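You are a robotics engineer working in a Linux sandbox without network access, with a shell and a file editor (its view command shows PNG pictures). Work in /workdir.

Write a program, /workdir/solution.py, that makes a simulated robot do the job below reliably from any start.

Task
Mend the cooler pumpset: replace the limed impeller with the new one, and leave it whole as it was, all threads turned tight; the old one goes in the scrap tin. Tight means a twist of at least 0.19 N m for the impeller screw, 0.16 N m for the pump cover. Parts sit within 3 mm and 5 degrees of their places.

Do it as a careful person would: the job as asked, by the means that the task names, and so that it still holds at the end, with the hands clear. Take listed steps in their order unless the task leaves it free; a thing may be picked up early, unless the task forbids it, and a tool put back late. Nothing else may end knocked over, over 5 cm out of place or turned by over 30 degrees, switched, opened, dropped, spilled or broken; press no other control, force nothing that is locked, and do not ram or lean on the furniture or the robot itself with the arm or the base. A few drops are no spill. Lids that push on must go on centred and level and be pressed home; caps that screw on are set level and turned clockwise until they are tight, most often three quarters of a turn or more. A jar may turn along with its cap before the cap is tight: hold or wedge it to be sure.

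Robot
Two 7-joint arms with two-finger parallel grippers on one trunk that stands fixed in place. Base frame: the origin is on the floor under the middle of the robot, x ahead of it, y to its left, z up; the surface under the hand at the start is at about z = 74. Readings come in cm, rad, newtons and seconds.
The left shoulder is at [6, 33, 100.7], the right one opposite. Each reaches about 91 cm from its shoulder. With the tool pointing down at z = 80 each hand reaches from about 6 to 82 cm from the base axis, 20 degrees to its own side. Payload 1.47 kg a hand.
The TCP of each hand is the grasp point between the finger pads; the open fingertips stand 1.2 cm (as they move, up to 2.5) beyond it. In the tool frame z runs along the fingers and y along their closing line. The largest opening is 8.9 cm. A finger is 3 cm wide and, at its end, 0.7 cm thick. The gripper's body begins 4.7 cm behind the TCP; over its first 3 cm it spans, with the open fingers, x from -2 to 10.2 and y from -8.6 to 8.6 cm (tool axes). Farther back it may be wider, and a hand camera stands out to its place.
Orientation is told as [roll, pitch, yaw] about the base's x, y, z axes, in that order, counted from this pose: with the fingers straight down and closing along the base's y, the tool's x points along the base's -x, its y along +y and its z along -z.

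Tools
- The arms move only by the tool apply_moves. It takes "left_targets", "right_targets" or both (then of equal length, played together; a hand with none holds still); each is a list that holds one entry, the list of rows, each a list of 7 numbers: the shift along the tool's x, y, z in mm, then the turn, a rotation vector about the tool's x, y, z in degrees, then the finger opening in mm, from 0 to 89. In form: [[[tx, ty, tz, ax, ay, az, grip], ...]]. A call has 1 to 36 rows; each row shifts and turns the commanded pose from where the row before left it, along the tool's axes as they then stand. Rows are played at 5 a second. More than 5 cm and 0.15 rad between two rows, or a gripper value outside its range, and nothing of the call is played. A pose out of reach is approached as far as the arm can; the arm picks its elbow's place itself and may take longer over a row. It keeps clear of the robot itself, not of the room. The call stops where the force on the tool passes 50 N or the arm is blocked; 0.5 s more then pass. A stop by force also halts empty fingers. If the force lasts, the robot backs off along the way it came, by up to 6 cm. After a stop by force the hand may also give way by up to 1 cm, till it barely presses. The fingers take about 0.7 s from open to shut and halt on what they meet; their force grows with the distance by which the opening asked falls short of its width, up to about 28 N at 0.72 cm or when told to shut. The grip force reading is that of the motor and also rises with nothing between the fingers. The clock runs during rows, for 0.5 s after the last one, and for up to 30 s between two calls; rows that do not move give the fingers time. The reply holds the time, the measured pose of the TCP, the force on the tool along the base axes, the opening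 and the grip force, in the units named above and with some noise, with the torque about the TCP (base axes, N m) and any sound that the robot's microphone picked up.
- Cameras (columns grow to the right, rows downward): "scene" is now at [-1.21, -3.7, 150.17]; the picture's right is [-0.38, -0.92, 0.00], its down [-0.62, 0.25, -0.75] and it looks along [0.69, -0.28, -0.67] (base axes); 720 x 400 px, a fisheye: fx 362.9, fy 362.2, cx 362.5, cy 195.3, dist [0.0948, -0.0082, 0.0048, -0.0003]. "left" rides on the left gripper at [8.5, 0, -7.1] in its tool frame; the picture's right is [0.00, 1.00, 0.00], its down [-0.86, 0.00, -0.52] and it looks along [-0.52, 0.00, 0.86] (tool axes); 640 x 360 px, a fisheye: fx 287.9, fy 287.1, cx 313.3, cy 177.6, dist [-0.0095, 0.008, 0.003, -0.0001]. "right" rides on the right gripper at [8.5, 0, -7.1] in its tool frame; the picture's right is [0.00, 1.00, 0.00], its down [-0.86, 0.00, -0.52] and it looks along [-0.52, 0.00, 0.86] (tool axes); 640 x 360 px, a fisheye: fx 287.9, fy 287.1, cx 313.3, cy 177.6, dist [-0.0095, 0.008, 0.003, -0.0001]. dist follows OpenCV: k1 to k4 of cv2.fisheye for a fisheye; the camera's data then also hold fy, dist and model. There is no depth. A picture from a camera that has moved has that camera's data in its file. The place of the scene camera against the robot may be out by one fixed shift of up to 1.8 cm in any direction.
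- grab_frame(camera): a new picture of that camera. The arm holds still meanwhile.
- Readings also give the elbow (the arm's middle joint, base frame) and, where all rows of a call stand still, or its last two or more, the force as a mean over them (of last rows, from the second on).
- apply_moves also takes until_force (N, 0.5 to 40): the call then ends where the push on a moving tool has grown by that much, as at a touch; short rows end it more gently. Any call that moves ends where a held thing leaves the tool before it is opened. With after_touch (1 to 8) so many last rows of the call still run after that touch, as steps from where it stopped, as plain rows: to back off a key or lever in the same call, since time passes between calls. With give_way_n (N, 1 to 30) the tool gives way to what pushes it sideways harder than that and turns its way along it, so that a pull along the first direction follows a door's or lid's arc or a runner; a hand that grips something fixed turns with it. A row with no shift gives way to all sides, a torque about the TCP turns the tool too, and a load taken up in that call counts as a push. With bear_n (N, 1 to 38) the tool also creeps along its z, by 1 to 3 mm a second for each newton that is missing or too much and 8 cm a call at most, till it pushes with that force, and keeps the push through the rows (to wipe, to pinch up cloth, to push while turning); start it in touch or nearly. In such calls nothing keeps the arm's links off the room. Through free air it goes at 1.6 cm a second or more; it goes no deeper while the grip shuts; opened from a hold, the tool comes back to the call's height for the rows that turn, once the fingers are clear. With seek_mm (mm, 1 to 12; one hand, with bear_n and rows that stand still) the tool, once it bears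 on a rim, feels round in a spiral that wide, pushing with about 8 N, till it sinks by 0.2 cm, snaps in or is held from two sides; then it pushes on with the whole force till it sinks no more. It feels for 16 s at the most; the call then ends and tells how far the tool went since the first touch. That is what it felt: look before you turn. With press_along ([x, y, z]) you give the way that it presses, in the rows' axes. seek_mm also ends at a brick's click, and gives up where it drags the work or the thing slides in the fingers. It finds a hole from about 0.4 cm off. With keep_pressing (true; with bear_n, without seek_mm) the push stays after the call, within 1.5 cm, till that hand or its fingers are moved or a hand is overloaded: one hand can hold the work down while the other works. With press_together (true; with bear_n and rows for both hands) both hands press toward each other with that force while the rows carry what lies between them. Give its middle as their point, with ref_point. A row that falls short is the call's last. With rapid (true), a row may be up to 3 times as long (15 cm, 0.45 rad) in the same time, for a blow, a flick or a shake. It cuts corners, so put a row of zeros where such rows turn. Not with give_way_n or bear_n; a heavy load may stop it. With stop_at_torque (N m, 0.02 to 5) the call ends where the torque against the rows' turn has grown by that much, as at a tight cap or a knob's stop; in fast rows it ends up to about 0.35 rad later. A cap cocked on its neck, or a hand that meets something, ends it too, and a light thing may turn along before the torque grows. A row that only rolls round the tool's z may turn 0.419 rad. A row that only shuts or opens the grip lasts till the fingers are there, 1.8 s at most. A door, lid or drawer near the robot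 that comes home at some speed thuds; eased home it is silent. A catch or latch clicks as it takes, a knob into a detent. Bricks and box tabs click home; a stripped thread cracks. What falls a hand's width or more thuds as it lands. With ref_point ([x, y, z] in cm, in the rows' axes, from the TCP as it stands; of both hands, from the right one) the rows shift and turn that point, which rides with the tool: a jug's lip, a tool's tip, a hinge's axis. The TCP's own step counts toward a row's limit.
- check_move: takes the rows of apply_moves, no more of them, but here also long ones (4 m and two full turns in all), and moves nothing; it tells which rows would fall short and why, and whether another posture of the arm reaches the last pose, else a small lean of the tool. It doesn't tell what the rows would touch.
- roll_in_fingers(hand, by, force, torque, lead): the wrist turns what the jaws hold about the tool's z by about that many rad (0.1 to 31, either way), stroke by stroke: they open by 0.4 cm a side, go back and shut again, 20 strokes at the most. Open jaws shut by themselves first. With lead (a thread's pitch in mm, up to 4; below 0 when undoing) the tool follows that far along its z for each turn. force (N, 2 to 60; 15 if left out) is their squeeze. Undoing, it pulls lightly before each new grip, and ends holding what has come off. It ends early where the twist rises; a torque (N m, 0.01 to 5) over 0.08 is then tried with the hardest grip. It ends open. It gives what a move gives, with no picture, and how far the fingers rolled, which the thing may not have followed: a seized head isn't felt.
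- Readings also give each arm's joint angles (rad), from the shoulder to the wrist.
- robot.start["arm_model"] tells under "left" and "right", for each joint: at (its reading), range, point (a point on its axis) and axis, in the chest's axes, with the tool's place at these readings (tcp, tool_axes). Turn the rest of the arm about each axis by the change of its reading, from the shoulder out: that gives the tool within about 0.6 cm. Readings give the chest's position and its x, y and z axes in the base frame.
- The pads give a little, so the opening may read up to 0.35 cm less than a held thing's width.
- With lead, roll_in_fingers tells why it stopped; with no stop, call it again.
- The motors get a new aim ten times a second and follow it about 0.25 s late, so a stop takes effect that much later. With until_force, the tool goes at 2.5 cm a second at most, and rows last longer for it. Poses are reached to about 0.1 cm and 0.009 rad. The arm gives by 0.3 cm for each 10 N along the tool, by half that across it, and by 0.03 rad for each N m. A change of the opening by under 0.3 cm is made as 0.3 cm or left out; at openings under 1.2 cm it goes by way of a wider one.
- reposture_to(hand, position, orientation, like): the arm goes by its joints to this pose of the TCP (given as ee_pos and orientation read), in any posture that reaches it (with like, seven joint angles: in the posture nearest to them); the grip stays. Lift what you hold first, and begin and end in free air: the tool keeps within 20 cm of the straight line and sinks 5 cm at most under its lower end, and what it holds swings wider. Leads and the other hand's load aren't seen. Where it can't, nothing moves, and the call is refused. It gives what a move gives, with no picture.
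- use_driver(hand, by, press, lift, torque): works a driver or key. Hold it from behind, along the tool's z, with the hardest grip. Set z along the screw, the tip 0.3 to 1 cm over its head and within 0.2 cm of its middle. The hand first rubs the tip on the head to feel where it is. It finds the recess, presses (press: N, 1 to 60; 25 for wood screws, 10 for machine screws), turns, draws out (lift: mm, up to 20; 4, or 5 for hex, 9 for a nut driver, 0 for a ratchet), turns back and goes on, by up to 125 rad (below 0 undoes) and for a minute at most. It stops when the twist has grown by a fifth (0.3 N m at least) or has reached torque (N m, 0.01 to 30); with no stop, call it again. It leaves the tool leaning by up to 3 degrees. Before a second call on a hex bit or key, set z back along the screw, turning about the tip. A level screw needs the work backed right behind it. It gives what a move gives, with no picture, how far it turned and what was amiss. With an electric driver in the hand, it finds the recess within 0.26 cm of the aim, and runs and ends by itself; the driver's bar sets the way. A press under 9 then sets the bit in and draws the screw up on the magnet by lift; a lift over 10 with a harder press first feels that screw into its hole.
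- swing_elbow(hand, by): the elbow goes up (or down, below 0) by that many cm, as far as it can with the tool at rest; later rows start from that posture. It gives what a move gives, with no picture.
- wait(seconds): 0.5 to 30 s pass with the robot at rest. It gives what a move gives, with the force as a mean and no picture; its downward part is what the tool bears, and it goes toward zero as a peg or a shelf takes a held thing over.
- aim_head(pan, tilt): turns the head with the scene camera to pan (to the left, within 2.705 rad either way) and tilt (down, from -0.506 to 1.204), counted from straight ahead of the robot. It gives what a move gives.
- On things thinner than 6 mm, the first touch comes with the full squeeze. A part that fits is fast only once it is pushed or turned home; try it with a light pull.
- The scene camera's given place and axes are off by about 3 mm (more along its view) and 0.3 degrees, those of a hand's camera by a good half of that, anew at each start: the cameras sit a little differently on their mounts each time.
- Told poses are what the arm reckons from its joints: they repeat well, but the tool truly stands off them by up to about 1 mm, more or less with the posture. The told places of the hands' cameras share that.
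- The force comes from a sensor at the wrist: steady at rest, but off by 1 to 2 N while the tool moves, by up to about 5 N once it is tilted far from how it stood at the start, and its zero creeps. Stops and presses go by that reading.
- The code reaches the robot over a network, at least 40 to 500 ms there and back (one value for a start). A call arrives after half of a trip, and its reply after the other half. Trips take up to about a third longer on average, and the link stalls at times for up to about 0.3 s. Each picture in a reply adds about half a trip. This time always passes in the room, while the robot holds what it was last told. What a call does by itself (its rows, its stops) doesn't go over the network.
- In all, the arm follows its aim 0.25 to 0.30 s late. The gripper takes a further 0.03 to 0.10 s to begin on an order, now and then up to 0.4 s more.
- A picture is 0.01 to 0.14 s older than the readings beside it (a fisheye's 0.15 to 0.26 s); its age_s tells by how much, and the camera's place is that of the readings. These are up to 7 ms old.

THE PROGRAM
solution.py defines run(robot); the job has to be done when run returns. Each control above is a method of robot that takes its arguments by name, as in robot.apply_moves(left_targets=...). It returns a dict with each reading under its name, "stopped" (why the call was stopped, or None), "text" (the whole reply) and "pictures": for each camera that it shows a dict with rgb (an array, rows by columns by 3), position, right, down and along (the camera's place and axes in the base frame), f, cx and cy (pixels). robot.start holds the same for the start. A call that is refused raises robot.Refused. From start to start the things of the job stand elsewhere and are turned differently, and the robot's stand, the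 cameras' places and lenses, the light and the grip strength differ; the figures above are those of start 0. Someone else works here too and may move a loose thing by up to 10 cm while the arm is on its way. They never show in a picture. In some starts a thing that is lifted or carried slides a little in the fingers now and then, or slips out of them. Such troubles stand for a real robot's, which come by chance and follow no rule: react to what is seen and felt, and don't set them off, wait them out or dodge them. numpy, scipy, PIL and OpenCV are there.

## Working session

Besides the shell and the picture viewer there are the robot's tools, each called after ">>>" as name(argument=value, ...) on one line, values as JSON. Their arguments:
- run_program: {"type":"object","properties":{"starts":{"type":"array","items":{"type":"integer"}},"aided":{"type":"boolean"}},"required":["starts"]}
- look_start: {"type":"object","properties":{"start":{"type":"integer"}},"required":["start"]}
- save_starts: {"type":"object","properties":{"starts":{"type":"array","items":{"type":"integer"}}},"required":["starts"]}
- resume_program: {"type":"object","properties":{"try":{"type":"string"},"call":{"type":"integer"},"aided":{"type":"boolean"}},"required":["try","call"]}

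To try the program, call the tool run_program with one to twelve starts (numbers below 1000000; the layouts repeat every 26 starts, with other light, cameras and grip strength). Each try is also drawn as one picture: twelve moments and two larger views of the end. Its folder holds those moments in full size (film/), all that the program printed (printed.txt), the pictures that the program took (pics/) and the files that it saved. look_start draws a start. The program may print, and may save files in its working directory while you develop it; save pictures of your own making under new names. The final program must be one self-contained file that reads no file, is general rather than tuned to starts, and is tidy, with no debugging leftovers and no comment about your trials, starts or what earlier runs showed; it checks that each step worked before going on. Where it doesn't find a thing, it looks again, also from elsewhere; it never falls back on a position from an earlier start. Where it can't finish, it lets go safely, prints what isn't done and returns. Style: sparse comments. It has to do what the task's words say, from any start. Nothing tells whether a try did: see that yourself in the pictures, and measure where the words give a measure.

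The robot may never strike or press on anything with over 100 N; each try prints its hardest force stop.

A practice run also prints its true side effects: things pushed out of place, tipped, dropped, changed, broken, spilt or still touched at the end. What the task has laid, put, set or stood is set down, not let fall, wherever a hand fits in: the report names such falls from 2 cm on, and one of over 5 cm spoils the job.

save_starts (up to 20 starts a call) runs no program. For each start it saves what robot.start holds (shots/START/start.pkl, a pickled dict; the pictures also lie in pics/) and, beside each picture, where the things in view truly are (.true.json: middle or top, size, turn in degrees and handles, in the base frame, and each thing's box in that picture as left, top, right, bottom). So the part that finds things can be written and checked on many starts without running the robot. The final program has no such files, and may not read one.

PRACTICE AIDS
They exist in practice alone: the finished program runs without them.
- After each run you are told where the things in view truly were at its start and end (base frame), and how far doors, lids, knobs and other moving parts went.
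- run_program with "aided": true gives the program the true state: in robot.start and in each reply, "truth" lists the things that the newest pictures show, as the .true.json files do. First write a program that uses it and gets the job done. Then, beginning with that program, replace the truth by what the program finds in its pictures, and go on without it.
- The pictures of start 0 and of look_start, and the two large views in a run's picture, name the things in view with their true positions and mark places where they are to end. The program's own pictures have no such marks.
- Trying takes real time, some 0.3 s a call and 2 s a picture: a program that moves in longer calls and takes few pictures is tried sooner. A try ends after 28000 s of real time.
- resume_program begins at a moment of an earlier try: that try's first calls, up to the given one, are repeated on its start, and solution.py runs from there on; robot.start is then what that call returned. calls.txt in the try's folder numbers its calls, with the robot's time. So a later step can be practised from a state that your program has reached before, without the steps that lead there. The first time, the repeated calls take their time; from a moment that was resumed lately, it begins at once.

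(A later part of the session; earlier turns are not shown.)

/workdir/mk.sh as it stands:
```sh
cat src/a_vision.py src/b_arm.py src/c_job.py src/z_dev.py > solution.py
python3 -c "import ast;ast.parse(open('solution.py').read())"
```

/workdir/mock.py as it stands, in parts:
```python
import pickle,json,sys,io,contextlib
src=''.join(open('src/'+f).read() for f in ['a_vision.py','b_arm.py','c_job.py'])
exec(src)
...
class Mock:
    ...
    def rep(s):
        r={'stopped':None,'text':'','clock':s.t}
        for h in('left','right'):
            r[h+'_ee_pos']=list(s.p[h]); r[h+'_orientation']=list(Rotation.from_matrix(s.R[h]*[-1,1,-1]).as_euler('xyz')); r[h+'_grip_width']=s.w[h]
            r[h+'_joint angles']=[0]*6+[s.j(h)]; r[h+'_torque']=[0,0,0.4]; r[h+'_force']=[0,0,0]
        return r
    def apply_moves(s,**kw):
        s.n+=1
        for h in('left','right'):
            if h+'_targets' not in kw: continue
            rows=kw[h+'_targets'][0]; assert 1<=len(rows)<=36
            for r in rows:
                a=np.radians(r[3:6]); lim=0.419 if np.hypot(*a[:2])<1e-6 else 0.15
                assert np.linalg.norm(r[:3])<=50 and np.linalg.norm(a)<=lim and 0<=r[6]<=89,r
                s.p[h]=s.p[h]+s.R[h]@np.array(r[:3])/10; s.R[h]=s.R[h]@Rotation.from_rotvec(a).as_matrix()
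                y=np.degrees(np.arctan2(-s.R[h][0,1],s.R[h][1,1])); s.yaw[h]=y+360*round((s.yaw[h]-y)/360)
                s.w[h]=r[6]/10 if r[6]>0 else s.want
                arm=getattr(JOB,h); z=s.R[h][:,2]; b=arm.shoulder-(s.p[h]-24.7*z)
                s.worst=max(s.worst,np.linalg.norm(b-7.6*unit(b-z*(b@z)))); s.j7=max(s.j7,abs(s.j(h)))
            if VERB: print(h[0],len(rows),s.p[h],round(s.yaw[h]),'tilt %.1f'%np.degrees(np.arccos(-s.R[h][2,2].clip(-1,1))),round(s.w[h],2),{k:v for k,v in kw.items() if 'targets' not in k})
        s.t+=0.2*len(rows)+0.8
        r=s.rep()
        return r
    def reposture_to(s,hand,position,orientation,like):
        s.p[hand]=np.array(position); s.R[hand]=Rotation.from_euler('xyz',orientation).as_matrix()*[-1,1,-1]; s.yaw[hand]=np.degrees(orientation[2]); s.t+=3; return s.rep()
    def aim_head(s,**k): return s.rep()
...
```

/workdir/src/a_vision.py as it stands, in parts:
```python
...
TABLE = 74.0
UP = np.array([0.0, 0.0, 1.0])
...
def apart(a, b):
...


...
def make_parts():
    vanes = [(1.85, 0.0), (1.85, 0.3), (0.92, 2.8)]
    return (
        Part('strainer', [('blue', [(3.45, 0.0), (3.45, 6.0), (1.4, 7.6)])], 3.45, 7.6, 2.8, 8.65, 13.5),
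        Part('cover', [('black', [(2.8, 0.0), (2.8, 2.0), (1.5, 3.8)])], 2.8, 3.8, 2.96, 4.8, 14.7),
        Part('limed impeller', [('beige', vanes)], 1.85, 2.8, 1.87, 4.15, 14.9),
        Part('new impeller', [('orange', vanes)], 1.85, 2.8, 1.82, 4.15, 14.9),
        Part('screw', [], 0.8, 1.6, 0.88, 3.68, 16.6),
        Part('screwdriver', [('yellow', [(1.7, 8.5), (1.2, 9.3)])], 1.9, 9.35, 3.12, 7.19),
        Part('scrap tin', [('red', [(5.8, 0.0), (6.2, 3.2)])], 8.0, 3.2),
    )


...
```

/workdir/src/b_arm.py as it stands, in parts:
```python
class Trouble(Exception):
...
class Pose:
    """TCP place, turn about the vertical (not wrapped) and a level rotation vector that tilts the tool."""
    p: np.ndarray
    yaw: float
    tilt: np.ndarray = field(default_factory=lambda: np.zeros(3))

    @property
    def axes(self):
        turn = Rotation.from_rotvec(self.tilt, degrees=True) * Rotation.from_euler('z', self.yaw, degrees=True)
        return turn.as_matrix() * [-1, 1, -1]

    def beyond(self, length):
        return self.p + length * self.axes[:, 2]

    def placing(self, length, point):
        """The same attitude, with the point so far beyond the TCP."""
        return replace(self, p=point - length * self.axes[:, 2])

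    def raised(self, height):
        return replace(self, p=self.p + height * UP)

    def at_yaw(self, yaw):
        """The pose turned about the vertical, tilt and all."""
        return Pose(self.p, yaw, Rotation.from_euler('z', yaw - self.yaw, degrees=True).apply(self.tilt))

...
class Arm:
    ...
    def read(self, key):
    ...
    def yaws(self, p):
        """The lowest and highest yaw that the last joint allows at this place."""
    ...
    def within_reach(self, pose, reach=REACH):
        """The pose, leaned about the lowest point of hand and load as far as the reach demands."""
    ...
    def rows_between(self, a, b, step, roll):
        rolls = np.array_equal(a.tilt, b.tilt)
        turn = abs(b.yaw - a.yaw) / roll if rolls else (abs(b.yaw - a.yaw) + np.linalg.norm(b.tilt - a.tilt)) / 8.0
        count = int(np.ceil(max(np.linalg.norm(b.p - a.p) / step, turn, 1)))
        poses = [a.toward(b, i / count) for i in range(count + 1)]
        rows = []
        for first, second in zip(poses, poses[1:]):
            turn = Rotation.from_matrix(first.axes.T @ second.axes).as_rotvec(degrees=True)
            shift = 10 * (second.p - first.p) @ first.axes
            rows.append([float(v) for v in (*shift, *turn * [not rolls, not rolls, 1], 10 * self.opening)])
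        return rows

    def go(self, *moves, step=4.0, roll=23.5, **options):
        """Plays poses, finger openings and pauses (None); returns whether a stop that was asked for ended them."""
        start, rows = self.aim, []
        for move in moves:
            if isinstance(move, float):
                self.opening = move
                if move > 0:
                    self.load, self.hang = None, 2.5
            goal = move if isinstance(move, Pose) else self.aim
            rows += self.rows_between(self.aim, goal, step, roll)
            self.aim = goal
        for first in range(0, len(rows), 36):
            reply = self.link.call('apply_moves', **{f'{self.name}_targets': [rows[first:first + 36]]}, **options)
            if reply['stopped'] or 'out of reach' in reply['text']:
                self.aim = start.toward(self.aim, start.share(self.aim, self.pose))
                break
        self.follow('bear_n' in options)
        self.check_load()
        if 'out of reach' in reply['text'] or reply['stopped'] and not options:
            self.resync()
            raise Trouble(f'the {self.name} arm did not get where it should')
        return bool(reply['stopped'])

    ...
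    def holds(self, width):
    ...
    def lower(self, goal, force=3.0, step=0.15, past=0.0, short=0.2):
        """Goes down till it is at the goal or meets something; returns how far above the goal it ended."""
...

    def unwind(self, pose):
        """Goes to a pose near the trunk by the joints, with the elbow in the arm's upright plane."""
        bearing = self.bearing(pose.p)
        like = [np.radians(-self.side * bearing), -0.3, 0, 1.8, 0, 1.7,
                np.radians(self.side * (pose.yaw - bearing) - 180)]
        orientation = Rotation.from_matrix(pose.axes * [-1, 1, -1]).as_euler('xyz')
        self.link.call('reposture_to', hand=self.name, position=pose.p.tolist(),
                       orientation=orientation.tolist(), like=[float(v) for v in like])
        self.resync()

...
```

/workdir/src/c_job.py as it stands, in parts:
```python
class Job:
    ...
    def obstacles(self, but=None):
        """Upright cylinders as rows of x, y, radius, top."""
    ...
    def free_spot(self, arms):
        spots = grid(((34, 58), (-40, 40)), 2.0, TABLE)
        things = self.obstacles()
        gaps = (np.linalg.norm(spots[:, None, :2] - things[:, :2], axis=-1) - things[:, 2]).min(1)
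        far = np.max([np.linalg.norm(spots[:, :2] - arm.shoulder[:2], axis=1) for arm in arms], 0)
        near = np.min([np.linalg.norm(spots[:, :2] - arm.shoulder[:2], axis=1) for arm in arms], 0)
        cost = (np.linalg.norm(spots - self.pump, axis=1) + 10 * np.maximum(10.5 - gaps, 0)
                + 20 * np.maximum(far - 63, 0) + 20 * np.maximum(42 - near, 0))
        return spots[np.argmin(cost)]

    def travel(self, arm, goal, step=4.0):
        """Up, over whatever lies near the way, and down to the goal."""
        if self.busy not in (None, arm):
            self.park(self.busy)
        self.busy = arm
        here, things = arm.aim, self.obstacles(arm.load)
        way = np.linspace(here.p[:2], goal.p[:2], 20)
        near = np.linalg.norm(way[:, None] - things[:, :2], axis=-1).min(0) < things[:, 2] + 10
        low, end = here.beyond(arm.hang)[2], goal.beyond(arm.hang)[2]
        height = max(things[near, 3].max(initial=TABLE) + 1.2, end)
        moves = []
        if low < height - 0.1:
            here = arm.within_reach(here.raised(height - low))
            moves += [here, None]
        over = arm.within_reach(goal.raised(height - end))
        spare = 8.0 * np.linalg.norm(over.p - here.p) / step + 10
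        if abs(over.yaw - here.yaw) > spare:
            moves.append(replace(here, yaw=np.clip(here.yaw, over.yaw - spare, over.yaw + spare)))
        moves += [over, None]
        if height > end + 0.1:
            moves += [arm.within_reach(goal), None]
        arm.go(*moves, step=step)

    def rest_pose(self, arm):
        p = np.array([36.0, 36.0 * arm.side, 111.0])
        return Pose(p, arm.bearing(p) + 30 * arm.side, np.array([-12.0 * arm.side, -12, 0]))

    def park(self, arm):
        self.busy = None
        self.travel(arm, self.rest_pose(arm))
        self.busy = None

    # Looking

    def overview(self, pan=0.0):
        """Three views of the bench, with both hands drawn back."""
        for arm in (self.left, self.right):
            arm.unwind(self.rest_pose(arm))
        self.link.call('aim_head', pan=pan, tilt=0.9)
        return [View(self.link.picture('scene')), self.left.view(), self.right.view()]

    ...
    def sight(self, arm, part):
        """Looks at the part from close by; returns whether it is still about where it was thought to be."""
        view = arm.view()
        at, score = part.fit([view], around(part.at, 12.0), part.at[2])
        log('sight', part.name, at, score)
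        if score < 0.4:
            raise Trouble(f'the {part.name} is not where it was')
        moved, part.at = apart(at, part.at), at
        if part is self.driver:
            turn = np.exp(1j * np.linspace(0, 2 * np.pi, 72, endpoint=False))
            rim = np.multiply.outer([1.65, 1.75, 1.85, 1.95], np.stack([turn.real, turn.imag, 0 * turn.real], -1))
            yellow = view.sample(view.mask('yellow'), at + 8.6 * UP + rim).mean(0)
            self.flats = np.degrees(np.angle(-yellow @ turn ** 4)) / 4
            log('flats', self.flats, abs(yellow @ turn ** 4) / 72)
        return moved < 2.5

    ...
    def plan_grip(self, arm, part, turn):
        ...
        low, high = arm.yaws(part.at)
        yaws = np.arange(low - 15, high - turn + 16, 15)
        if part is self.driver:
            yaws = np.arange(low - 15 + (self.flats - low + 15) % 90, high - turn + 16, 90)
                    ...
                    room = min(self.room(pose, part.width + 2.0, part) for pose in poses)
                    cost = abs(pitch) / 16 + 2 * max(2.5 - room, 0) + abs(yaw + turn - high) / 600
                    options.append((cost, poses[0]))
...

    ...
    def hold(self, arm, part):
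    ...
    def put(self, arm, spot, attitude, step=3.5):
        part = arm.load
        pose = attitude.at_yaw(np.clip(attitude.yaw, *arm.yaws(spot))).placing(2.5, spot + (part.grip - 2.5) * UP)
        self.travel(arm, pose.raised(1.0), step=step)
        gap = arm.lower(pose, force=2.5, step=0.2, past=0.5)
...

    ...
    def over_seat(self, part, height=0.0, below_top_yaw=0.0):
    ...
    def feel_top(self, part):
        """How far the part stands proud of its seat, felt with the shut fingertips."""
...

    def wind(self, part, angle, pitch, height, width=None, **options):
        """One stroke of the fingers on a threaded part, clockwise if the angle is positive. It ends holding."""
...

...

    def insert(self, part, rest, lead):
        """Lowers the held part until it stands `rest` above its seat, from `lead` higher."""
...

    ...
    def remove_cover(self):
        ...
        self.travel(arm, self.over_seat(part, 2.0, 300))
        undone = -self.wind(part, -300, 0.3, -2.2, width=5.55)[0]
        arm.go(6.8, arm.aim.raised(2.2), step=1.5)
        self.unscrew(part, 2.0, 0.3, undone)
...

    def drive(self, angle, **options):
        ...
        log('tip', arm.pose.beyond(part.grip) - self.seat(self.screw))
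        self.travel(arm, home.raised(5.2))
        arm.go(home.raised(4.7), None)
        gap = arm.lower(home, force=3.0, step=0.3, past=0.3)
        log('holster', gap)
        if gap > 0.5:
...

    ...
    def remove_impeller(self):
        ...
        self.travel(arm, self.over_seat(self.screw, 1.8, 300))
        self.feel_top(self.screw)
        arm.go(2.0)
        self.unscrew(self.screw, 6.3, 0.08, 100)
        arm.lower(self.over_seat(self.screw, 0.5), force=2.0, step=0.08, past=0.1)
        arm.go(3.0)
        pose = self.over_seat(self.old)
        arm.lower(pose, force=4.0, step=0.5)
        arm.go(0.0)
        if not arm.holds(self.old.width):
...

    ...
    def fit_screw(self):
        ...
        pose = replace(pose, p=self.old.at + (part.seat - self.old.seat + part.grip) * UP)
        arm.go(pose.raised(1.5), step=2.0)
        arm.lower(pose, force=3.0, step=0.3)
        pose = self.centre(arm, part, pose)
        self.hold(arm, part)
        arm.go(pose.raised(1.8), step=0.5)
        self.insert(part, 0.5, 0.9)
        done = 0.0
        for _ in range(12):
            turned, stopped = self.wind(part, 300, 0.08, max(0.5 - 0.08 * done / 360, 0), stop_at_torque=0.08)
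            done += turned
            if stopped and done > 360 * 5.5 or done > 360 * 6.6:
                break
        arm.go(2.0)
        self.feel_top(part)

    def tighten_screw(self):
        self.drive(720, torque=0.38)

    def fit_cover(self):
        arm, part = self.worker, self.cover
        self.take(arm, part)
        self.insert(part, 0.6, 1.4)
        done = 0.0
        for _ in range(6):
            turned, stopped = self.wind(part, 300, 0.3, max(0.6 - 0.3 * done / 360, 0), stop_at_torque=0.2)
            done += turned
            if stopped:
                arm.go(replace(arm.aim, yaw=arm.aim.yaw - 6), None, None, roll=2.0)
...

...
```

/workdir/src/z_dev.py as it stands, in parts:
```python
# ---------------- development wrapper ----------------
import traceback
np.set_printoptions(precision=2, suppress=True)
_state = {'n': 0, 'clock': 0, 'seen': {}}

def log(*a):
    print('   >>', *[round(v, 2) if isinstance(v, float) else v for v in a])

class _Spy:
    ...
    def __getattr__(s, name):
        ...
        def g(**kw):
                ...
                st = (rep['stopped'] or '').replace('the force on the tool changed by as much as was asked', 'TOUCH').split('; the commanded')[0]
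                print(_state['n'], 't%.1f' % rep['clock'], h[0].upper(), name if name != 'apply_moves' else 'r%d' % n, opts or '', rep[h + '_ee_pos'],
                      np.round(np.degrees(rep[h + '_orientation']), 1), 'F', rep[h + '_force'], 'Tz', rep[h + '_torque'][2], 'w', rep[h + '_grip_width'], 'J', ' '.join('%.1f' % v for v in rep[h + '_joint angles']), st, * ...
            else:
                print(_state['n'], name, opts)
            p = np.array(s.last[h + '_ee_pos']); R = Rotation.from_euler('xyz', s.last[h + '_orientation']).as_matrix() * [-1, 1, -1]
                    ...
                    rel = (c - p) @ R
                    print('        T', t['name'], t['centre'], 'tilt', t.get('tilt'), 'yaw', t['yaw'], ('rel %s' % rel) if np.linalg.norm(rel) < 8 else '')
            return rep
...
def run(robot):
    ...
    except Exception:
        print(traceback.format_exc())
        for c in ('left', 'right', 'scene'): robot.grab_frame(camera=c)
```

```bash
cd /workdir && for s in 9 16 21; do echo == $s; sed -n '/STEP loosen/,/STEP remove_imp/p' runs/018_start$s/printed.txt | tail -n +12 | cut -c1-330 | sed 's/stubby screwdriver/drv/; s/stopped in row/row/' | head -22; done;  sed -n '/STEP remove_strainer/,/STEP remove_cover/p' runs/018_start9/printed.txt | cut -c1-200 | head -14
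```

```text
== 9
        T drv [68.9, -26.6, 79.5] tilt 83 yaw 78.0 rel [0.39 0.01 2.47]
43 t98.8 R r6  [68.9, -26.99, 87.18] [  0.2   0.1 -83.3] F [0.0, 0.1, -1.0] Tz 0.0 w 3.36 J -0.3 0.7 0.6 1.4 -0.4 1.1 -1.3 
        T drv [68.9, -26.6, 84.7] tilt 83 yaw 78.0 rel [0.38 0.04 2.48]
44 t103.0 R r18  [64.76, -0.09, 100.09] [ 1.3 -2.4 -0.9] F [-0.4, -0.1, -0.8] Tz 0.0 w 3.36 J 0.2 0.9 0.8 0.8 -0.6 1.6 -2.4 
        T drv [64.4, 0.0, 97.7] tilt 85 yaw 140.0 rel [0.46 0.03 2.37]
45 t104.0 R r2  [64.75, -0.09, 100.11] [ 1.3 -2.4 -0.9] F [-0.5, -0.1, -0.8] Tz 0.0 w 3.36 J 0.2 0.9 0.8 0.8 -0.6 1.6 -2.4 
46 t135.8 R use_driver {'by': -2.44, 'press': 10, 'lift': 4} [64.59, -0.08, 99.35] [   0.8    1.6 -116.1] F [-0.4, 0.5, -0.5] Tz 0.0 w 3.36 J 0.3 0.8 0.5 0.8 -0.3 1.5 -0.5  turned: -2.409
        T drv [65.0, 0.2, 96.9] tilt 81 yaw 46.0 rel [0.36 0.21 2.46]
   >> tip [-0.23 -0.07  1.41]
47 t140.2 R r15  [69.08, -26.94, 87.29] [ -0.4  -0.1 -83.3] F [-0.2, 0.0, -0.6] Tz -0.01 w 3.33 J -0.3 0.7 0.5 1.4 -0.4 1.1 -1.4 
        T drv [69.0, -26.7, 85.4] tilt 84 yaw 95.0 rel [ 0.25 -0.04  1.89]
48 t141.2 R r2  [68.91, -26.95, 86.69] [  0.1  -0.2 -83.3] F [0.0, -0.2, -1.0] Tz -0.01 w 3.33 J -0.3 0.7 0.5 1.4 -0.4 1.1 -1.4 
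        T drv [68.9, -26.7, 84.8] tilt 84 yaw 90.0 rel [0.26 0.02 1.89]
49 t143.0 R r17 {'until_force': 3.0} [68.94, -26.84, 85.53] [  0.2   0.  -83.3] F [0.4, 1.7, -1.1] Tz -0.01 w 3.33 J -0.3 0.7 0.5 1.4 -0.4 1.1 -1.4 row 6 (right hand): TOUCH
        T drv [68.9, -26.6, 83.6] tilt 84 yaw 89.0 rel [ 0.24 -0.02  1.93]
50 t145.1 R r13 {'until_force': 3.0} [68.95, -26.84, 84.13] [  0.5   0.3 -83.3] F [1.3, 2.4, -0.5] Tz 0.0 w 3.33 J -0.3 0.7 0.5 1.4 -0.4 1.0 -1.4 row 7 (right hand): TOUCH
        T drv [68.9, -26.6, 82.2] tilt 84 yaw 86.0 rel [ 0.23 -0.04  1.93]
51 t146.2 R r9 {'until_force': 3.0} [69.0, -26.85, 84.13] [  0.1   0.3 -83.2] F [0.2, 2.5, 0.3] Tz -0.01 w 3.33 J -0.3 0.7 0.5 1.4 -0.4 1.1 -1.4 row 2 (right hand): TOUCH
   >> holster 2.18
52 t152.3 R r3 {'bear_n': 5, 'seek_mm': 4} [69.07, -26.74, 81.65] [ -0.2  -1.1 -83.2] F [-0.5, 0.9, 1.1] Tz 0.02 w 3.33 J -0.2 0.8 0.5 1.4 -0.4 1.0 -1.4 row 3 (right hand): it sank and bears again, or is held from two sides the right tool went since the first touch: [0.1, 0.13, -2.5]
        T drv [69.0, -26.5, 79.7] tilt 85 yaw 92.0 rel [ 0.28 -0.04  1.95]
53 t153.1 R r1 {'until_force': 4.0} [69.04, -26.79, 81.61] [ -0.1  -0.1 -83.2] F [-0.4, -0.3, 0.0] Tz 0.0 w 3.33 J -0.3 0.8 0.5 1.4 -0.4 1.0 -1.4 
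== 16
        T drv [69.0, -21.6, 79.5] tilt 84 yaw 90.0 rel [ 0.08 -0.4   2.46]
39 t104.5 R r8  [68.95, -21.99, 81.98] [  0.2   0.  -84.9] F [-0.6, 0.2, 0.3] Tz 0.0 w 3.36 J -0.0 0.7 0.3 1.4 -0.2 1.0 -1.4 
        T drv [69.0, -21.6, 79.5] tilt 83 yaw 79.0 rel [0.38 0.07 2.48]
40 t106.7 R r6  [68.89, -21.99, 87.16] [  0.1   0.  -84.9] F [-0.4, -0.1, -0.8] Tz -0.01 w 3.36 J -0.0 0.7 0.3 1.4 -0.2 1.1 -1.4 
        T drv [68.9, -21.6, 84.7] tilt 83 yaw 80.0 rel [0.39 0.04 2.46]
41 t111.3 R r19  [64.34, 4.61, 100.09] [ 3.3 -5.9  2.8] F [-0.3, -0.1, -0.7] Tz -0.01 w 3.36 J 0.3 0.8 0.6 0.8 -0.4 1.4 -2.5 
        T drv [64.2, 4.9, 97.6] tilt 88 yaw 103.0 rel [0.38 0.16 2.48]
42 t112.7 R r2  [64.33, 4.61, 100.02] [ 3.2 -5.9  2.8] F [-0.1, -0.1, -0.8] Tz -0.01 w 3.36 J 0.3 0.8 0.6 0.8 -0.4 1.4 -2.5 
43 t168.2 R use_driver {'by': -2.44, 'press': 10, 'lift': 4} [64.28, 4.5, 99.32] [  4.2  -4.2 -18.6] F [-0.3, 0.3, -0.8] Tz -0.01 w 3.36 J 0.4 0.8 0.5 0.8 -0.4 1.4 -2.1  turned: -2.426
        T drv [64.2, 4.8, 96.9] tilt 86 yaw 95.0 rel [0.35 0.08 2.41]
   >> tip [-0.07 -0.22  1.54]
44 t172.7 R r18  [68.94, -22.03, 87.05] [  0.   -0.2 -84.7] F [-0.4, -0.1, -0.9] Tz 0.0 w 3.31 J 0.0 0.7 0.2 1.4 -0.2 1.1 -1.4 
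        T drv [68.9, -21.5, 84.9] tilt 82 yaw 89.0 rel [0.54 0.01 2.15]
45 t174.0 R r2  [69.0, -22.0, 86.68] [  0.1  -0.2 -84.7] F [-0.7, 0.0, -0.5] Tz 0.0 w 3.31 J 0.0 0.7 0.2 1.4 -0.2 1.1 -1.4 
        T drv [69.0, -21.5, 84.5] tilt 82 yaw 89.0 rel [0.5  0.04 2.18]
46 t176.9 R r17 {'until_force': 3.0} [69.03, -22.15, 84.32] [ -0.1  -0.3 -85.3] F [-0.5, -2.3, -1.5] Tz 0.0 w 3.31 J 0.0 0.7 0.2 1.4 -0.2 1.1 -1.4 row 10 (right hand): TOUCH
        T drv [69.0, -21.6, 82.1] tilt 82 yaw 90.0 rel [0.56 0.02 2.22]
47 t178.7 R r9 {'until_force': 3.0} [69.1, -22.15, 83.5] [  0.   -0.2 -85.3] F [-0.2, -1.4, -1.1] Tz -0.01 w 3.31 J 0.0 0.7 0.2 1.4 -0.2 1.0 -1.4 row 5 (right hand): TOUCH
        T drv [69.1, -21.6, 81.3] tilt 82 yaw 89.0 rel [0.55 0.04 2.2 ]
48 t180.4 R r7 {'until_force': 3.0} [69.01, -22.1, 83.05] [ -0.1  -0.6 -85.4] F [-0.8, -2.0, -1.0] Tz 0.0 w 3.31 J 0.0 0.7 0.2 1.4 -0.2 1.0 -1.4 row 4 (right hand): TOUCH
        T drv [69.0, -21.6, 80.9] tilt 83 yaw 89.0 rel [0.52 0.03 2.14]
49 t181.9 R r5 {'until_force': 3.0} [69.03, -22.1, 82.88] [  0.1  -0.4 -85.2] F [-0.4, -1.9, 0.4] Tz -0.01 w 3.31 J 0.0 0.7 0.2 1.4 -0.2 1.0 -1.4 row 3 (right hand): TOUCH
== 21
41 t97.8 R r8  [68.94, -37.06, 81.98] [  0.1   0.  -84.5] F [-0.4, 0.3, 0.2] Tz -0.01 w 3.32 J -0.6 0.9 0.8 1.4 -0.7 1.1 -1.4 
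        T drv [69.0, -36.7, 79.5] tilt 83 yaw 84.0 rel [0.35 0.09 2.48]
42 t99.7 R r6  [68.97, -37.07, 87.22] [  0.1   0.  -84.5] F [-0.1, 0.4, -0.9] Tz 0.0 w 3.32 J -0.7 0.8 0.9 1.4 -0.6 1.2 -1.4 
        T drv [69.0, -36.7, 84.8] tilt 83 yaw 84.0 rel [0.37 0.06 2.42]
43 t104.0 R r18  [65.08, -10.0, 99.97] [-0.2  0.1 -8.6] F [0.1, 0.3, -0.7] Tz 0.0 w 3.32 J -0.2 0.8 1.1 1.1 -0.7 1.6 -2.3 
        T drv [64.7, -9.9, 97.5] tilt 83 yaw 162.0 rel [0.39 0.05 2.47]
44 t105.2 R r2  [65.07, -9.98, 99.99] [-0.2  0.1 -8.6] F [0.0, 0.3, -0.8] Tz 0.01 w 3.32 J -0.2 0.8 1.1 1.1 -0.7 1.6 -2.3 
45 t153.9 R use_driver {'by': -2.44, 'press': 10, 'lift': 4} [65.01, -9.96, 99.21] [ -0.4   0.1 114.3] F [0.2, 0.7, -1.6] Tz 0.01 w 3.32 J 0.2 0.6 0.3 1.2 -0.2 1.4 1.6  turned: -2.426
        T drv [65.1, -10.3, 96.8] tilt 83 yaw -73.0 rel [0.34 0.07 2.41]
   >> tip [0.06 0.03 1.4 ]
46 t159.1 R r22  [68.83, -37.15, 87.14] [  0.2   0.3 -85. ] F [-0.4, 0.4, -0.9] Tz 0.0 w 3.32 J -0.5 0.7 0.6 1.4 -0.4 1.1 -1.5 
        T drv [68.9, -36.7, 84.7] tilt 83 yaw 84.0 rel [0.43 0.1  2.44]
47 t160.3 R r2  [68.92, -37.16, 86.65] [  0.2   0.3 -85. ] F [-0.3, 0.3, -0.9] Tz 0.0 w 3.32 J -0.5 0.7 0.6 1.4 -0.4 1.1 -1.5 
        T drv [69.0, -36.7, 84.2] tilt 83 yaw 84.0 rel [0.44 0.11 2.45]
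48 t162.7 R r17 {'until_force': 3.0} [68.92, -37.09, 84.68] [  0.1   0.2 -85. ] F [-0.4, 1.3, -0.8] Tz -0.01 w 3.32 J -0.5 0.8 0.6 1.4 -0.4 1.1 -1.5 row 9 (right hand): TOUCH
        T drv [69.0, -36.7, 82.3] tilt 83 yaw 84.0 rel [0.37 0.11 2.38]
49 t164.7 R r11 {'until_force': 3.0} [68.96, -37.07, 83.44] [  0.1  -0.1 -84.9] F [-0.2, 1.8, -1.2] Tz 0.0 w 3.32 J -0.5 0.8 0.6 1.4 -0.5 1.1 -1.5 row 6 (right hand): TOUCH
        T drv [69.0, -36.7, 81.0] tilt 83 yaw 84.0 rel [0.37 0.07 2.44]
50 t166.1 R r6 {'until_force': 3.0} [68.97, -37.08, 83.02] [  0.   -0.1 -84.9] F [-0.5, 1.6, -1.2] Tz 0.0 w 3.32 J -0.5 0.8 0.6 1.4 -0.5 1.1 -1.5 row 3 (right hand): TOUCH
        T drv [69.0, -36.7, 80.6] tilt 83 yaw 85.0 rel [0.38 0.06 2.42]
51 t167.4 R r5 {'until_force': 3.0} [68.97, -37.06, 82.78] [  0.   -0.1 -84.9] F [-0.4, 1.6, -1.1] Tz -0.01 w 3.32 J -0.5 0.8 0.6 1.5 -0.5 1.0 -1.5 row 3 (right hand): TOUCH
        T drv [69.0, -36.7, 80.3] tilt 83 yaw 85.0 rel [0.36 0.06 2.48]
   >> STEP remove_strainer
7 t10.9 R r13  [64.79, 0.03, 99.83] [  0.3   0.1 -90.7] F [-0.1, -0.1, 0.2] Tz 0.0 w 5.41 J 0.5 0.9 -0.0 0.7 0.0 1.6 -1.1 
        T stubby screwdriver [69.0, -26.6, 79.5] tilt 83 yaw 90.0 
        T scrap tin [74.1, 22.4, 75.6] tilt 0 yaw -123.0 
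        T leaflet [96.4, 23.6, 87.3] tilt 0 yaw -85.0 
8 grab_frame {'camera': 'right'}
   >> sight strainer [64.79 -0.19 87.5 ] 1.0
9 t13.0 R r3  [64.79, -0.2, 98.47] [  0.2   0.  -90.7] F [-0.2, 0.3, -0.2] Tz 0.0 w 0.0 J 0.5 0.8 -0.0 0.8 0.0 1.5 -1.1 
10 t15.6 R r15 {'until_force': 2.0} [64.81, -0.22, 97.69] [  0.2   0.  -90.7] F [-0.2, 0.3, 0.6] Tz 0.0 w 0.0 J 0.5 0.8 -0.0 0.8 0.0 1.5 -1.1 stopped in row 10 (right hand): TOUCH
11 t16.4 R r1  [64.8, -0.23, 98.31] [  0.2   0.  -90.7] F [-0.1, 0.0, -0.2] Tz 0.0 w 0.0 J 0.5 0.8 -0.0 0.8 0.0 1.5 -1.1 
   >> top strainer 0.15
12 t17.6 R r1  [64.78, -0.2, 98.27] [  0.    0.1 -90.7] F [0.0, 0.0, -0.2] Tz 0.0 w 4.77 J 0.5 0.8 -0.0 0.8 0.0 1.5 -1.1 
13 t19.0 R r4 {'until_force': 5.0} [64.77, -0.22, 96.34] [ -0.1   0.  -90.6] F [-0.3, 0.0, 0.0] Tz -0.01 w 4.77 J 0.5 0.8 -0.0 0.9 0.0 1.5 -1.1 
14 t20.2 R r1  [64.97, -0.23, 96.33] [  0.2   0.1 -90.7] F [4.7, 1.8, 0.1] Tz -0.01 w 2.8 J 0.5 0.8 -0.0 0.9 0.0 1.5 -1.1 
```

```bash
cd /workdir && ls runs/018_start9 runs/018_start9/film; sed -n 44,50p runs/018_start9/calls.txt | cut -c1-600; grep -h "use_driver" runs/018_*/printed.txt | cut -c1-330
```

```text
runs/018_start9:
calls.txt
film
film.png
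pics
printed.txt
solution.py

runs/018_start9/film:
00_0s.png
01_11s.png
02_32s.png
03_48s.png
04_61s.png
05_76s.png
06_97s.png
07_136s.png
08_152s.png
09_171s.png
10_207s.png
11_207s.png
44 103.0 s apply_moves
45 104.0 s apply_moves
46 135.8 s use_driver
47 140.2 s apply_moves
48 141.2 s apply_moves
49 143.0 s apply_moves
50 145.1 s apply_moves
43 t172.1 R use_driver {'by': -2.44, 'press': 10, 'lift': 4} [64.19, 4.42, 99.27] [ 3.3 -4.8 -6.8] F [-0.4, 0.9, -0.7] Tz 0.01 w 3.36 J 0.3 0.8 0.5 0.8 -0.4 1.4 -2.3  turned: -2.426
42 t124.4 R use_driver {'by': -2.44, 'press': 10, 'lift': 4} [64.91, -5.0, 99.27] [   0.5    0.3 -129.1] F [0.0, -0.4, -0.5] Tz 0.01 w 3.33 J 0.2 0.7 0.5 1.0 -0.4 1.5 -0.3  turned: -2.426
42 t127.6 R use_driver {'by': -2.44, 'press': 10, 'lift': 4} [65.11, -10.14, 99.34] [  -2.     0.6 -138. ] F [-0.4, 0.3, -0.5] Tz 0.0 w 3.35 J -0.0 0.7 0.7 1.1 -0.4 1.4 -0.2  turned: -2.426
43 t168.2 R use_driver {'by': -2.44, 'press': 10, 'lift': 4} [64.28, 4.5, 99.32] [  4.2  -4.2 -18.6] F [-0.3, 0.3, -0.8] Tz -0.01 w 3.36 J 0.4 0.8 0.5 0.8 -0.4 1.4 -2.1  turned: -2.426
42 t127.6 R use_driver {'by': -2.44, 'press': 10, 'lift': 4} [64.84, -0.13, 99.36] [   0.5    2.1 -129.7] F [-0.3, 0.2, -0.8] Tz 0.01 w 3.31 J 0.3 0.8 0.4 0.8 -0.3 1.5 -0.3  turned: -2.426
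45 t153.9 R use_driver {'by': -2.44, 'press': 10, 'lift': 4} [65.01, -9.96, 99.21] [ -0.4   0.1 114.3] F [0.2, 0.7, -1.6] Tz 0.01 w 3.32 J 0.2 0.6 0.3 1.2 -0.2 1.4 1.6  turned: -2.426
43 t132.5 R use_driver {'by': -2.44, 'press': 10, 'lift': 4} [64.35, 4.62, 99.2] [   2.5    5.1 -133.6] F [-0.7, 0.6, -0.7] Tz 0.0 w 3.36 J 0.5 0.8 0.2 0.8 -0.2 1.4 -0.2  turned: -2.426
42 t133.8 R use_driver {'by': -2.44, 'press': 10, 'lift': 4} [64.96, -5.04, 99.44] [   0.6   -0.4 -128.8] F [-0.4, 0.3, -0.5] Tz -0.01 w 3.36 J 0.1 0.8 0.6 1.0 -0.4 1.5 -0.3  turned: -2.426
46 t135.8 R use_driver {'by': -2.44, 'press': 10, 'lift': 4} [64.59, -0.08, 99.35] [   0.8    1.6 -116.1] F [-0.4, 0.5, -0.5] Tz 0.0 w 3.36 J 0.3 0.8 0.5 0.8 -0.3 1.5 -0.5  turned: -2.409
```

```bash
cd /workdir && python3 - <<'E'
import re
def sub(f,a,b):
    s=open(f).read(); assert s.count(a)==1,(f,a,s.count(a)); open(f,'w').write(s.replace(a,b))
A,B,C,Z=['src/'+n for n in('a_vision.py','b_arm.py','c_job.py','z_dev.py')]
sub(A,"1.9, 9.35, 3.12, 7.19","1.9, 9.35, 3.25, 7.19")
sub(B,"rolls = np.array_equal(a.tilt, b.tilt)","rolls = np.array_equal(a.tilt, b.tilt) and np.linalg.norm(b.p - a.p) < 0.3")
sub(B,"""    def unwind(self, pose):
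        \"\"\"Goes to a pose near the trunk by the joints, with the elbow in the arm's upright plane.\"\"\"
        bearing = self.bearing(pose.p)
        like = [np.radians(-self.side * bearing), -0.3, 0, 1.8, 0, 1.7,
                np.radians(self.side * (pose.yaw - bearing) - 180)]
""","""    @property
    def twisted(self):
        joints = self.read('joint angles')
        return abs(joints[0]) > 2.2 or abs(joints[2]) > 1.6

    def unwind(self, pose):
        \"\"\"Goes to the pose by the joints, with the elbow in the arm's upright plane.\"\"\"
        bearing, out = self.bearing(pose.p), (apart(pose.p, self.shoulder) - 47) / 17
        like = [np.radians(-self.side * bearing), 0.8 * out, 0, 1.7 - 0.7 * out, 0, 1.4,
                np.radians(self.side * (pose.yaw - bearing) - 180)]
""")
s=open(C).read()
a=s.index("    def travel("); b=s.index("    # Looking")
s=s[:a]+'''    def travel(self, arm, goal, step=4.0):
        """Up, over whatever lies near the way, and down to the goal."""
        if self.busy not in (None, arm):
            self.park(self.busy)
        if arm.twisted or arm.read('joint angles')[1] < -0.5 and arm.z > 105:
            arm.unwind(self.parking(arm))
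        self.busy = arm
        here, things = arm.aim, self.obstacles(arm.load)
        way = np.linspace(here.p[:2], goal.p[:2], 20)
        near = np.linalg.norm(way[:, None] - things[:, :2], axis=-1).min(0) < things[:, 2] + 10
        low, end = here.beyond(arm.hang)[2], goal.beyond(arm.hang)[2]
        height = max(things[near, 3].max(initial=TABLE) + 1.5, end)
        moves = []
        if low < height - 0.1:
            here = arm.within_reach(here.raised(height - low))
            moves += [here, None]
        over = arm.within_reach(goal.raised(height - end))
        # Near its highest yaw the arm swings its elbow out, and would twist round if it passed close by the shoulder.
        first, last = (min(pose.yaw, arm.yaws(pose.p)[1] - 60) for pose in (here, over))
        if min(apart(here.p, arm.shoulder), apart(over.p, arm.shoulder)) > 54:
            first, last = here.yaw, over.yaw
        spare = 8.0 * np.linalg.norm(over.p - here.p) / step + 10
        first = np.clip(first, last - spare, last + spare)
        if abs(first - here.yaw) > 1:
            moves.append(replace(here, yaw=first))
        moves.append(replace(over, yaw=last))
        moves.append(over)
        if height > end + 0.1:
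            moves += [arm.within_reach(goal.raised(min(1.0, height - end))), arm.within_reach(goal)]
        arm.go(*moves, None, step=step)

    def parking(self, arm):
        p = np.array([55.0, 54.0 * arm.side, 102.0])
        return Pose(p, np.mean(arm.yaws(p)))

    def park(self, arm):
        self.busy = None
        pose = self.parking(arm)
        low, high = arm.yaws(pose.p)
        self.travel(arm, replace(pose, yaw=np.clip(arm.aim.yaw, low + 30, high - 60)))
        self.busy = None

'''+s[b:]
s=s.replace("            arm.unwind(self.rest_pose(arm))\n","""            p = np.array([36.0, 36.0 * arm.side, 111.0])
            arm.unwind(Pose(p, arm.bearing(p) + 30 * arm.side, np.array([-12.0 * arm.side, -12, 0])))
""")
s=s.replace("np.degrees(np.angle(-yellow @ turn ** 4)) / 4","np.degrees(np.angle(-yellow @ turn ** 4)) / 4 - 5")
s=s.replace("abs(yaw + turn - high) / 600","abs(yaw + turn - high + 60) / 600")
s=s.replace("yaws = np.arange(low - 15, high - turn + 16, 15)","yaws = np.arange(low - 15, high - turn - 44, 15)")
s=s.replace("""        pose = attitude.at_yaw(np.clip(attitude.yaw, *arm.yaws(spot))).placing(2.5, spot + (part.grip - 2.5) * UP)
""","""        low, high = arm.yaws(spot)
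        pose = attitude.at_yaw(np.clip(attitude.yaw, low, high - 60)).placing(2.5, spot + (part.grip - 2.5) * UP)
""")
s=s.replace("20 * np.maximum(42 - near, 0)","20 * np.maximum(42 - near, 0) + np.maximum(50 - near, 0)")
a=s.index("    def wind("); b=s.index("    def insert(")
s=s[:a]+'''    def regrip(self, part, height, angle, width=None):
        """Takes a new hold of a threaded part for a stroke by the angle; returns how high the part stands."""
        arm = self.worker
        pose = self.over_seat(part, height, 0 if angle > 0 else 300)
        if part is self.screw:
            lifted = replace(arm.aim, p=pose.p + 0.3 * UP)
            arm.go(1.35, lifted, replace(lifted, yaw=pose.yaw), None)
            height += self.pinch(arm, pose)
            log('screw height', height)
        else:
            arm.go(width or part.width + 1.0, replace(arm.aim, yaw=pose.yaw), pose, None, 0.0, step=1.5)
        return height

    def pinch(self, arm, pose):
        """Sets the fingertips down on the screw's flange and shuts them on its low head."""
        gap = arm.lower(pose, force=2.0, step=0.08, past=0.35, short=0.3)
        arm.go(arm.aim.raised(-0.05), 0.0)
        return gap

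    def stroke(self, angle, pitch, **options):
        """Turns what is held along its thread, clockwise if the angle is positive."""
        arm, start = self.worker, self.worker.aim
        stopped = arm.go(replace(start.raised(-pitch * angle / 360), yaw=start.yaw - angle), empty=True, **options)
        return start.yaw - arm.pose.yaw, stopped

    def is_free(self, part):
        arm = self.worker
        if not arm.holds(part.width):
            return False
        arm.go(arm.aim.raised(0.22), None, None, empty=True)
        if arm.read('force')[2] < -2.2 or not arm.holds(part.width):
            return False
        return not arm.go(arm.aim.raised(0.3), step=0.1, until_force=2.5) and arm.holds(part.width)

    def unscrew(self, part, turns, pitch, undone):
        height = undone / 360 * pitch
        for _ in range(int(2 * turns) + 2):
            height = self.regrip(part, height, -1)
            turned = -self.stroke(-300, pitch)[0] * self.worker.holds(part.width)
            undone, height = undone + turned, min(height + turned / 360 * pitch, turns * pitch)
            if undone > 360 * turns - 200 and self.is_free(part):
                return
        raise Trouble(f'the {part.name} does not come undone')

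'''+s[b:]
s=s.replace("""        undone = -self.wind(part, -300, 0.3, -2.2, width=5.55)[0]
""","""        self.regrip(part, -2.2, -1, width=6.8)
        undone = -self.stroke(-300, 0.3)[0]
""")
s=s.replace("""        self.travel(arm, home.raised(5.2))
        arm.go(home.raised(4.7), None)
        gap = arm.lower(home, force=3.0, step=0.3, past=0.3)
""","""        self.travel(arm, home.raised(6.5))
        arm.go(home.raised(5.2), None, step=1.0)
        gap = arm.lower(home, force=6.0, step=0.3, past=0.7)
""")
s=s.replace("""        self.feel_top(self.screw)
        arm.go(2.0)
        self.unscrew(self.screw, 6.3, 0.08, 100)
        arm.lower(self.over_seat(self.screw, 0.5), force=2.0, step=0.08, past=0.1)
        arm.go(3.0)
        pose = self.over_seat(self.old)
""","""        self.unscrew(self.screw, 6.3, 0.08, 100)
        pose = self.over_seat(self.old)
        arm.lower(replace(self.over_seat(self.screw, 0.5), yaw=arm.aim.yaw), force=2.0, step=0.08, past=0.1)
        arm.go(3.0)
        pose.yaw = arm.aim.yaw
""")
a=s.index("        arm.go(pose.raised(1.5), step=2.0)\n"); b=s.index("    def tighten_screw")
s=s[:a]+'''        arm.go(pose.raised(1.5), step=2.0)
        arm.lower(pose.raised(0.08), force=3.0, step=0.3)
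        pose.yaw += 90
        arm.go(0.9, 2.2, replace(arm.aim, yaw=pose.yaw), 0.9, 1.35, pose.raised(0.25), None)
        log('pinch', self.pinch(arm, pose))
        if not arm.holds(part.width):
            raise Trouble('the fingers missed the screw')
        self.hold(arm, part)
        arm.go(pose.raised(1.8), step=0.5)
        self.insert(part, 0.5, 0.9)
        arm.go(arm.aim.raised(-0.05))
        arm.load, done, height = None, 0.0, 0.5
        for _ in range(12):
            turned, stopped = self.stroke(300, 0.08, stop_at_torque=0.08)
            done += turned
            if stopped and done > 360 * 5.5 or done > 360 * 6.6:
                break
            height = self.regrip(part, max(height - 0.08 * turned / 360, 0), 1)
        arm.go(2.0)
        self.feel_top(part)

'''+s[b:]
s=s.replace("""            turned, stopped = self.wind(part, 300, 0.3, max(0.6 - 0.3 * done / 360, 0), stop_at_torque=0.2)
            done += turned
""","""            if done:
                self.regrip(part, max(0.6 - 0.3 * done / 360, 0), 1)
            turned, stopped = self.stroke(300, 0.3, stop_at_torque=0.2)
            done += turned
""")
open(C,'w').write(s)
sub(B,"def go(self, *moves, step=4.0, roll=23.5, **options):","def go(self, *moves, step=4.0, roll=23.5, empty=False, **options):")
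sub(B,"""        if 'out of reach' in reply['text'] or reply['stopped'] and not options:""","""        if 'out of reach' in reply['text'] or reply['stopped'] and not options and not empty:""")
s=open(Z).read()
s=s.replace("import traceback\n","import traceback\n_f = open('log.txt', 'w')\n_print = print\ndef _p(*a):\n    _print(*a, file=_f, flush=True)\n")
s=s.replace("    print('   >>'","    _p('   >>'").replace("                print(_state['n'], 't%","                _p(_state['n'], 't%").replace("                print(_state['n'], name, opts)","                _p(_state['n'], name, opts)").replace("print('        T'","_p('        T'").replace("        print(traceback.format_exc())\n","        _p(traceback.format_exc())\n        print(traceback.format_exc().splitlines()[-1])\n")
open(Z,'w').write(s)
E
sed -i "s/r\[h+'_joint angles'\]=\[0\]\*6+\[s.j(h)\]/r[h+'_joint angles']=[0,(np.hypot(s.p[h][0]-6,abs(s.p[h][1])-33)-47)\/20,0,0,0,0,s.j(h)]/; s/lim=0.419 if np.hypot(\*a\[:2\])<1e-6 else 0.15/lim=0.419 if np.hypot(*a[:2])<1e-6 and np.linalg.norm(r[:3])<3 else 0.15/" mock.py
sed -i "s/s.yaw\[hand\]=np.degrees(orientation\[2\]);/y=np.degrees(orientation[2]); sd=1 if hand=='left' else -1; w=np.degrees(np.arctan2(position[1]-33*sd,position[0]-6))+sd*np.degrees(like[6]+np.pi); s.yaw[hand]=y+360*round((w-y)\/360);/" mock.py
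python3 mock.py | head -30
```

```text
0 t 562 calls 187 pics 13 stretch 63.29 j7 2.62 
1 t 564 calls 187 pics 13 stretch 61.49 j7 2.62 
2 t 567 calls 187 pics 13 stretch 64.44 j7 2.62 
3 t 567 calls 187 pics 13 stretch 63.29 j7 2.62 
4 t 574 calls 190 pics 13 stretch 63.64 j7 2.62 
5 t 568 calls 187 pics 13 stretch 63.29 j7 2.62 
6 t 567 calls 187 pics 13 stretch 61.49 j7 2.88 
7 t 578 calls 194 pics 14 stretch 61.49 j7 2.62 
8 t 579 calls 194 pics 14 stretch 64.38 j7 2.62 
9 t 568 calls 187 pics 13 stretch 64.44 j7 2.62 
10 t 574 calls 190 pics 13 stretch 63.64 j7 2.62 
11 t 560 calls 187 pics 13 stretch 61.49 j7 2.62 
12 t 579 calls 194 pics 14 stretch 63.29 j7 2.62 
13 t 581 calls 194 pics 14 stretch 64.39 j7 2.62 
14 t 567 calls 187 pics 13 stretch 63.29 j7 2.62 
15 t 562 calls 187 pics 13 stretch 61.49 j7 2.62 
16 t 574 calls 190 pics 13 stretch 63.64 j7 2.62 
17 t 563 calls 187 pics 13 stretch 64.40 j7 2.88 
18 t 566 calls 187 pics 13 stretch 64.44 j7 2.62 
19 t 593 calls 196 pics 14 stretch 64.49 j7 2.62 
20 t 564 calls 187 pics 13 stretch 64.44 j7 2.62 
21 t 581 calls 194 pics 14 stretch 61.49 j7 2.62 
22 t 563 calls 187 pics 13 stretch 64.29 j7 2.62 
23 t 582 calls 194 pics 14 stretch 64.36 j7 2.62 
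24 t 560 calls 187 pics 13 stretch 64.44 j7 2.62 
25 t 564 calls 187 pics 13 stretch 64.39 j7 2.88 
```

```bash
cd /workdir && sh mk.sh
```

```text
(no output)
```

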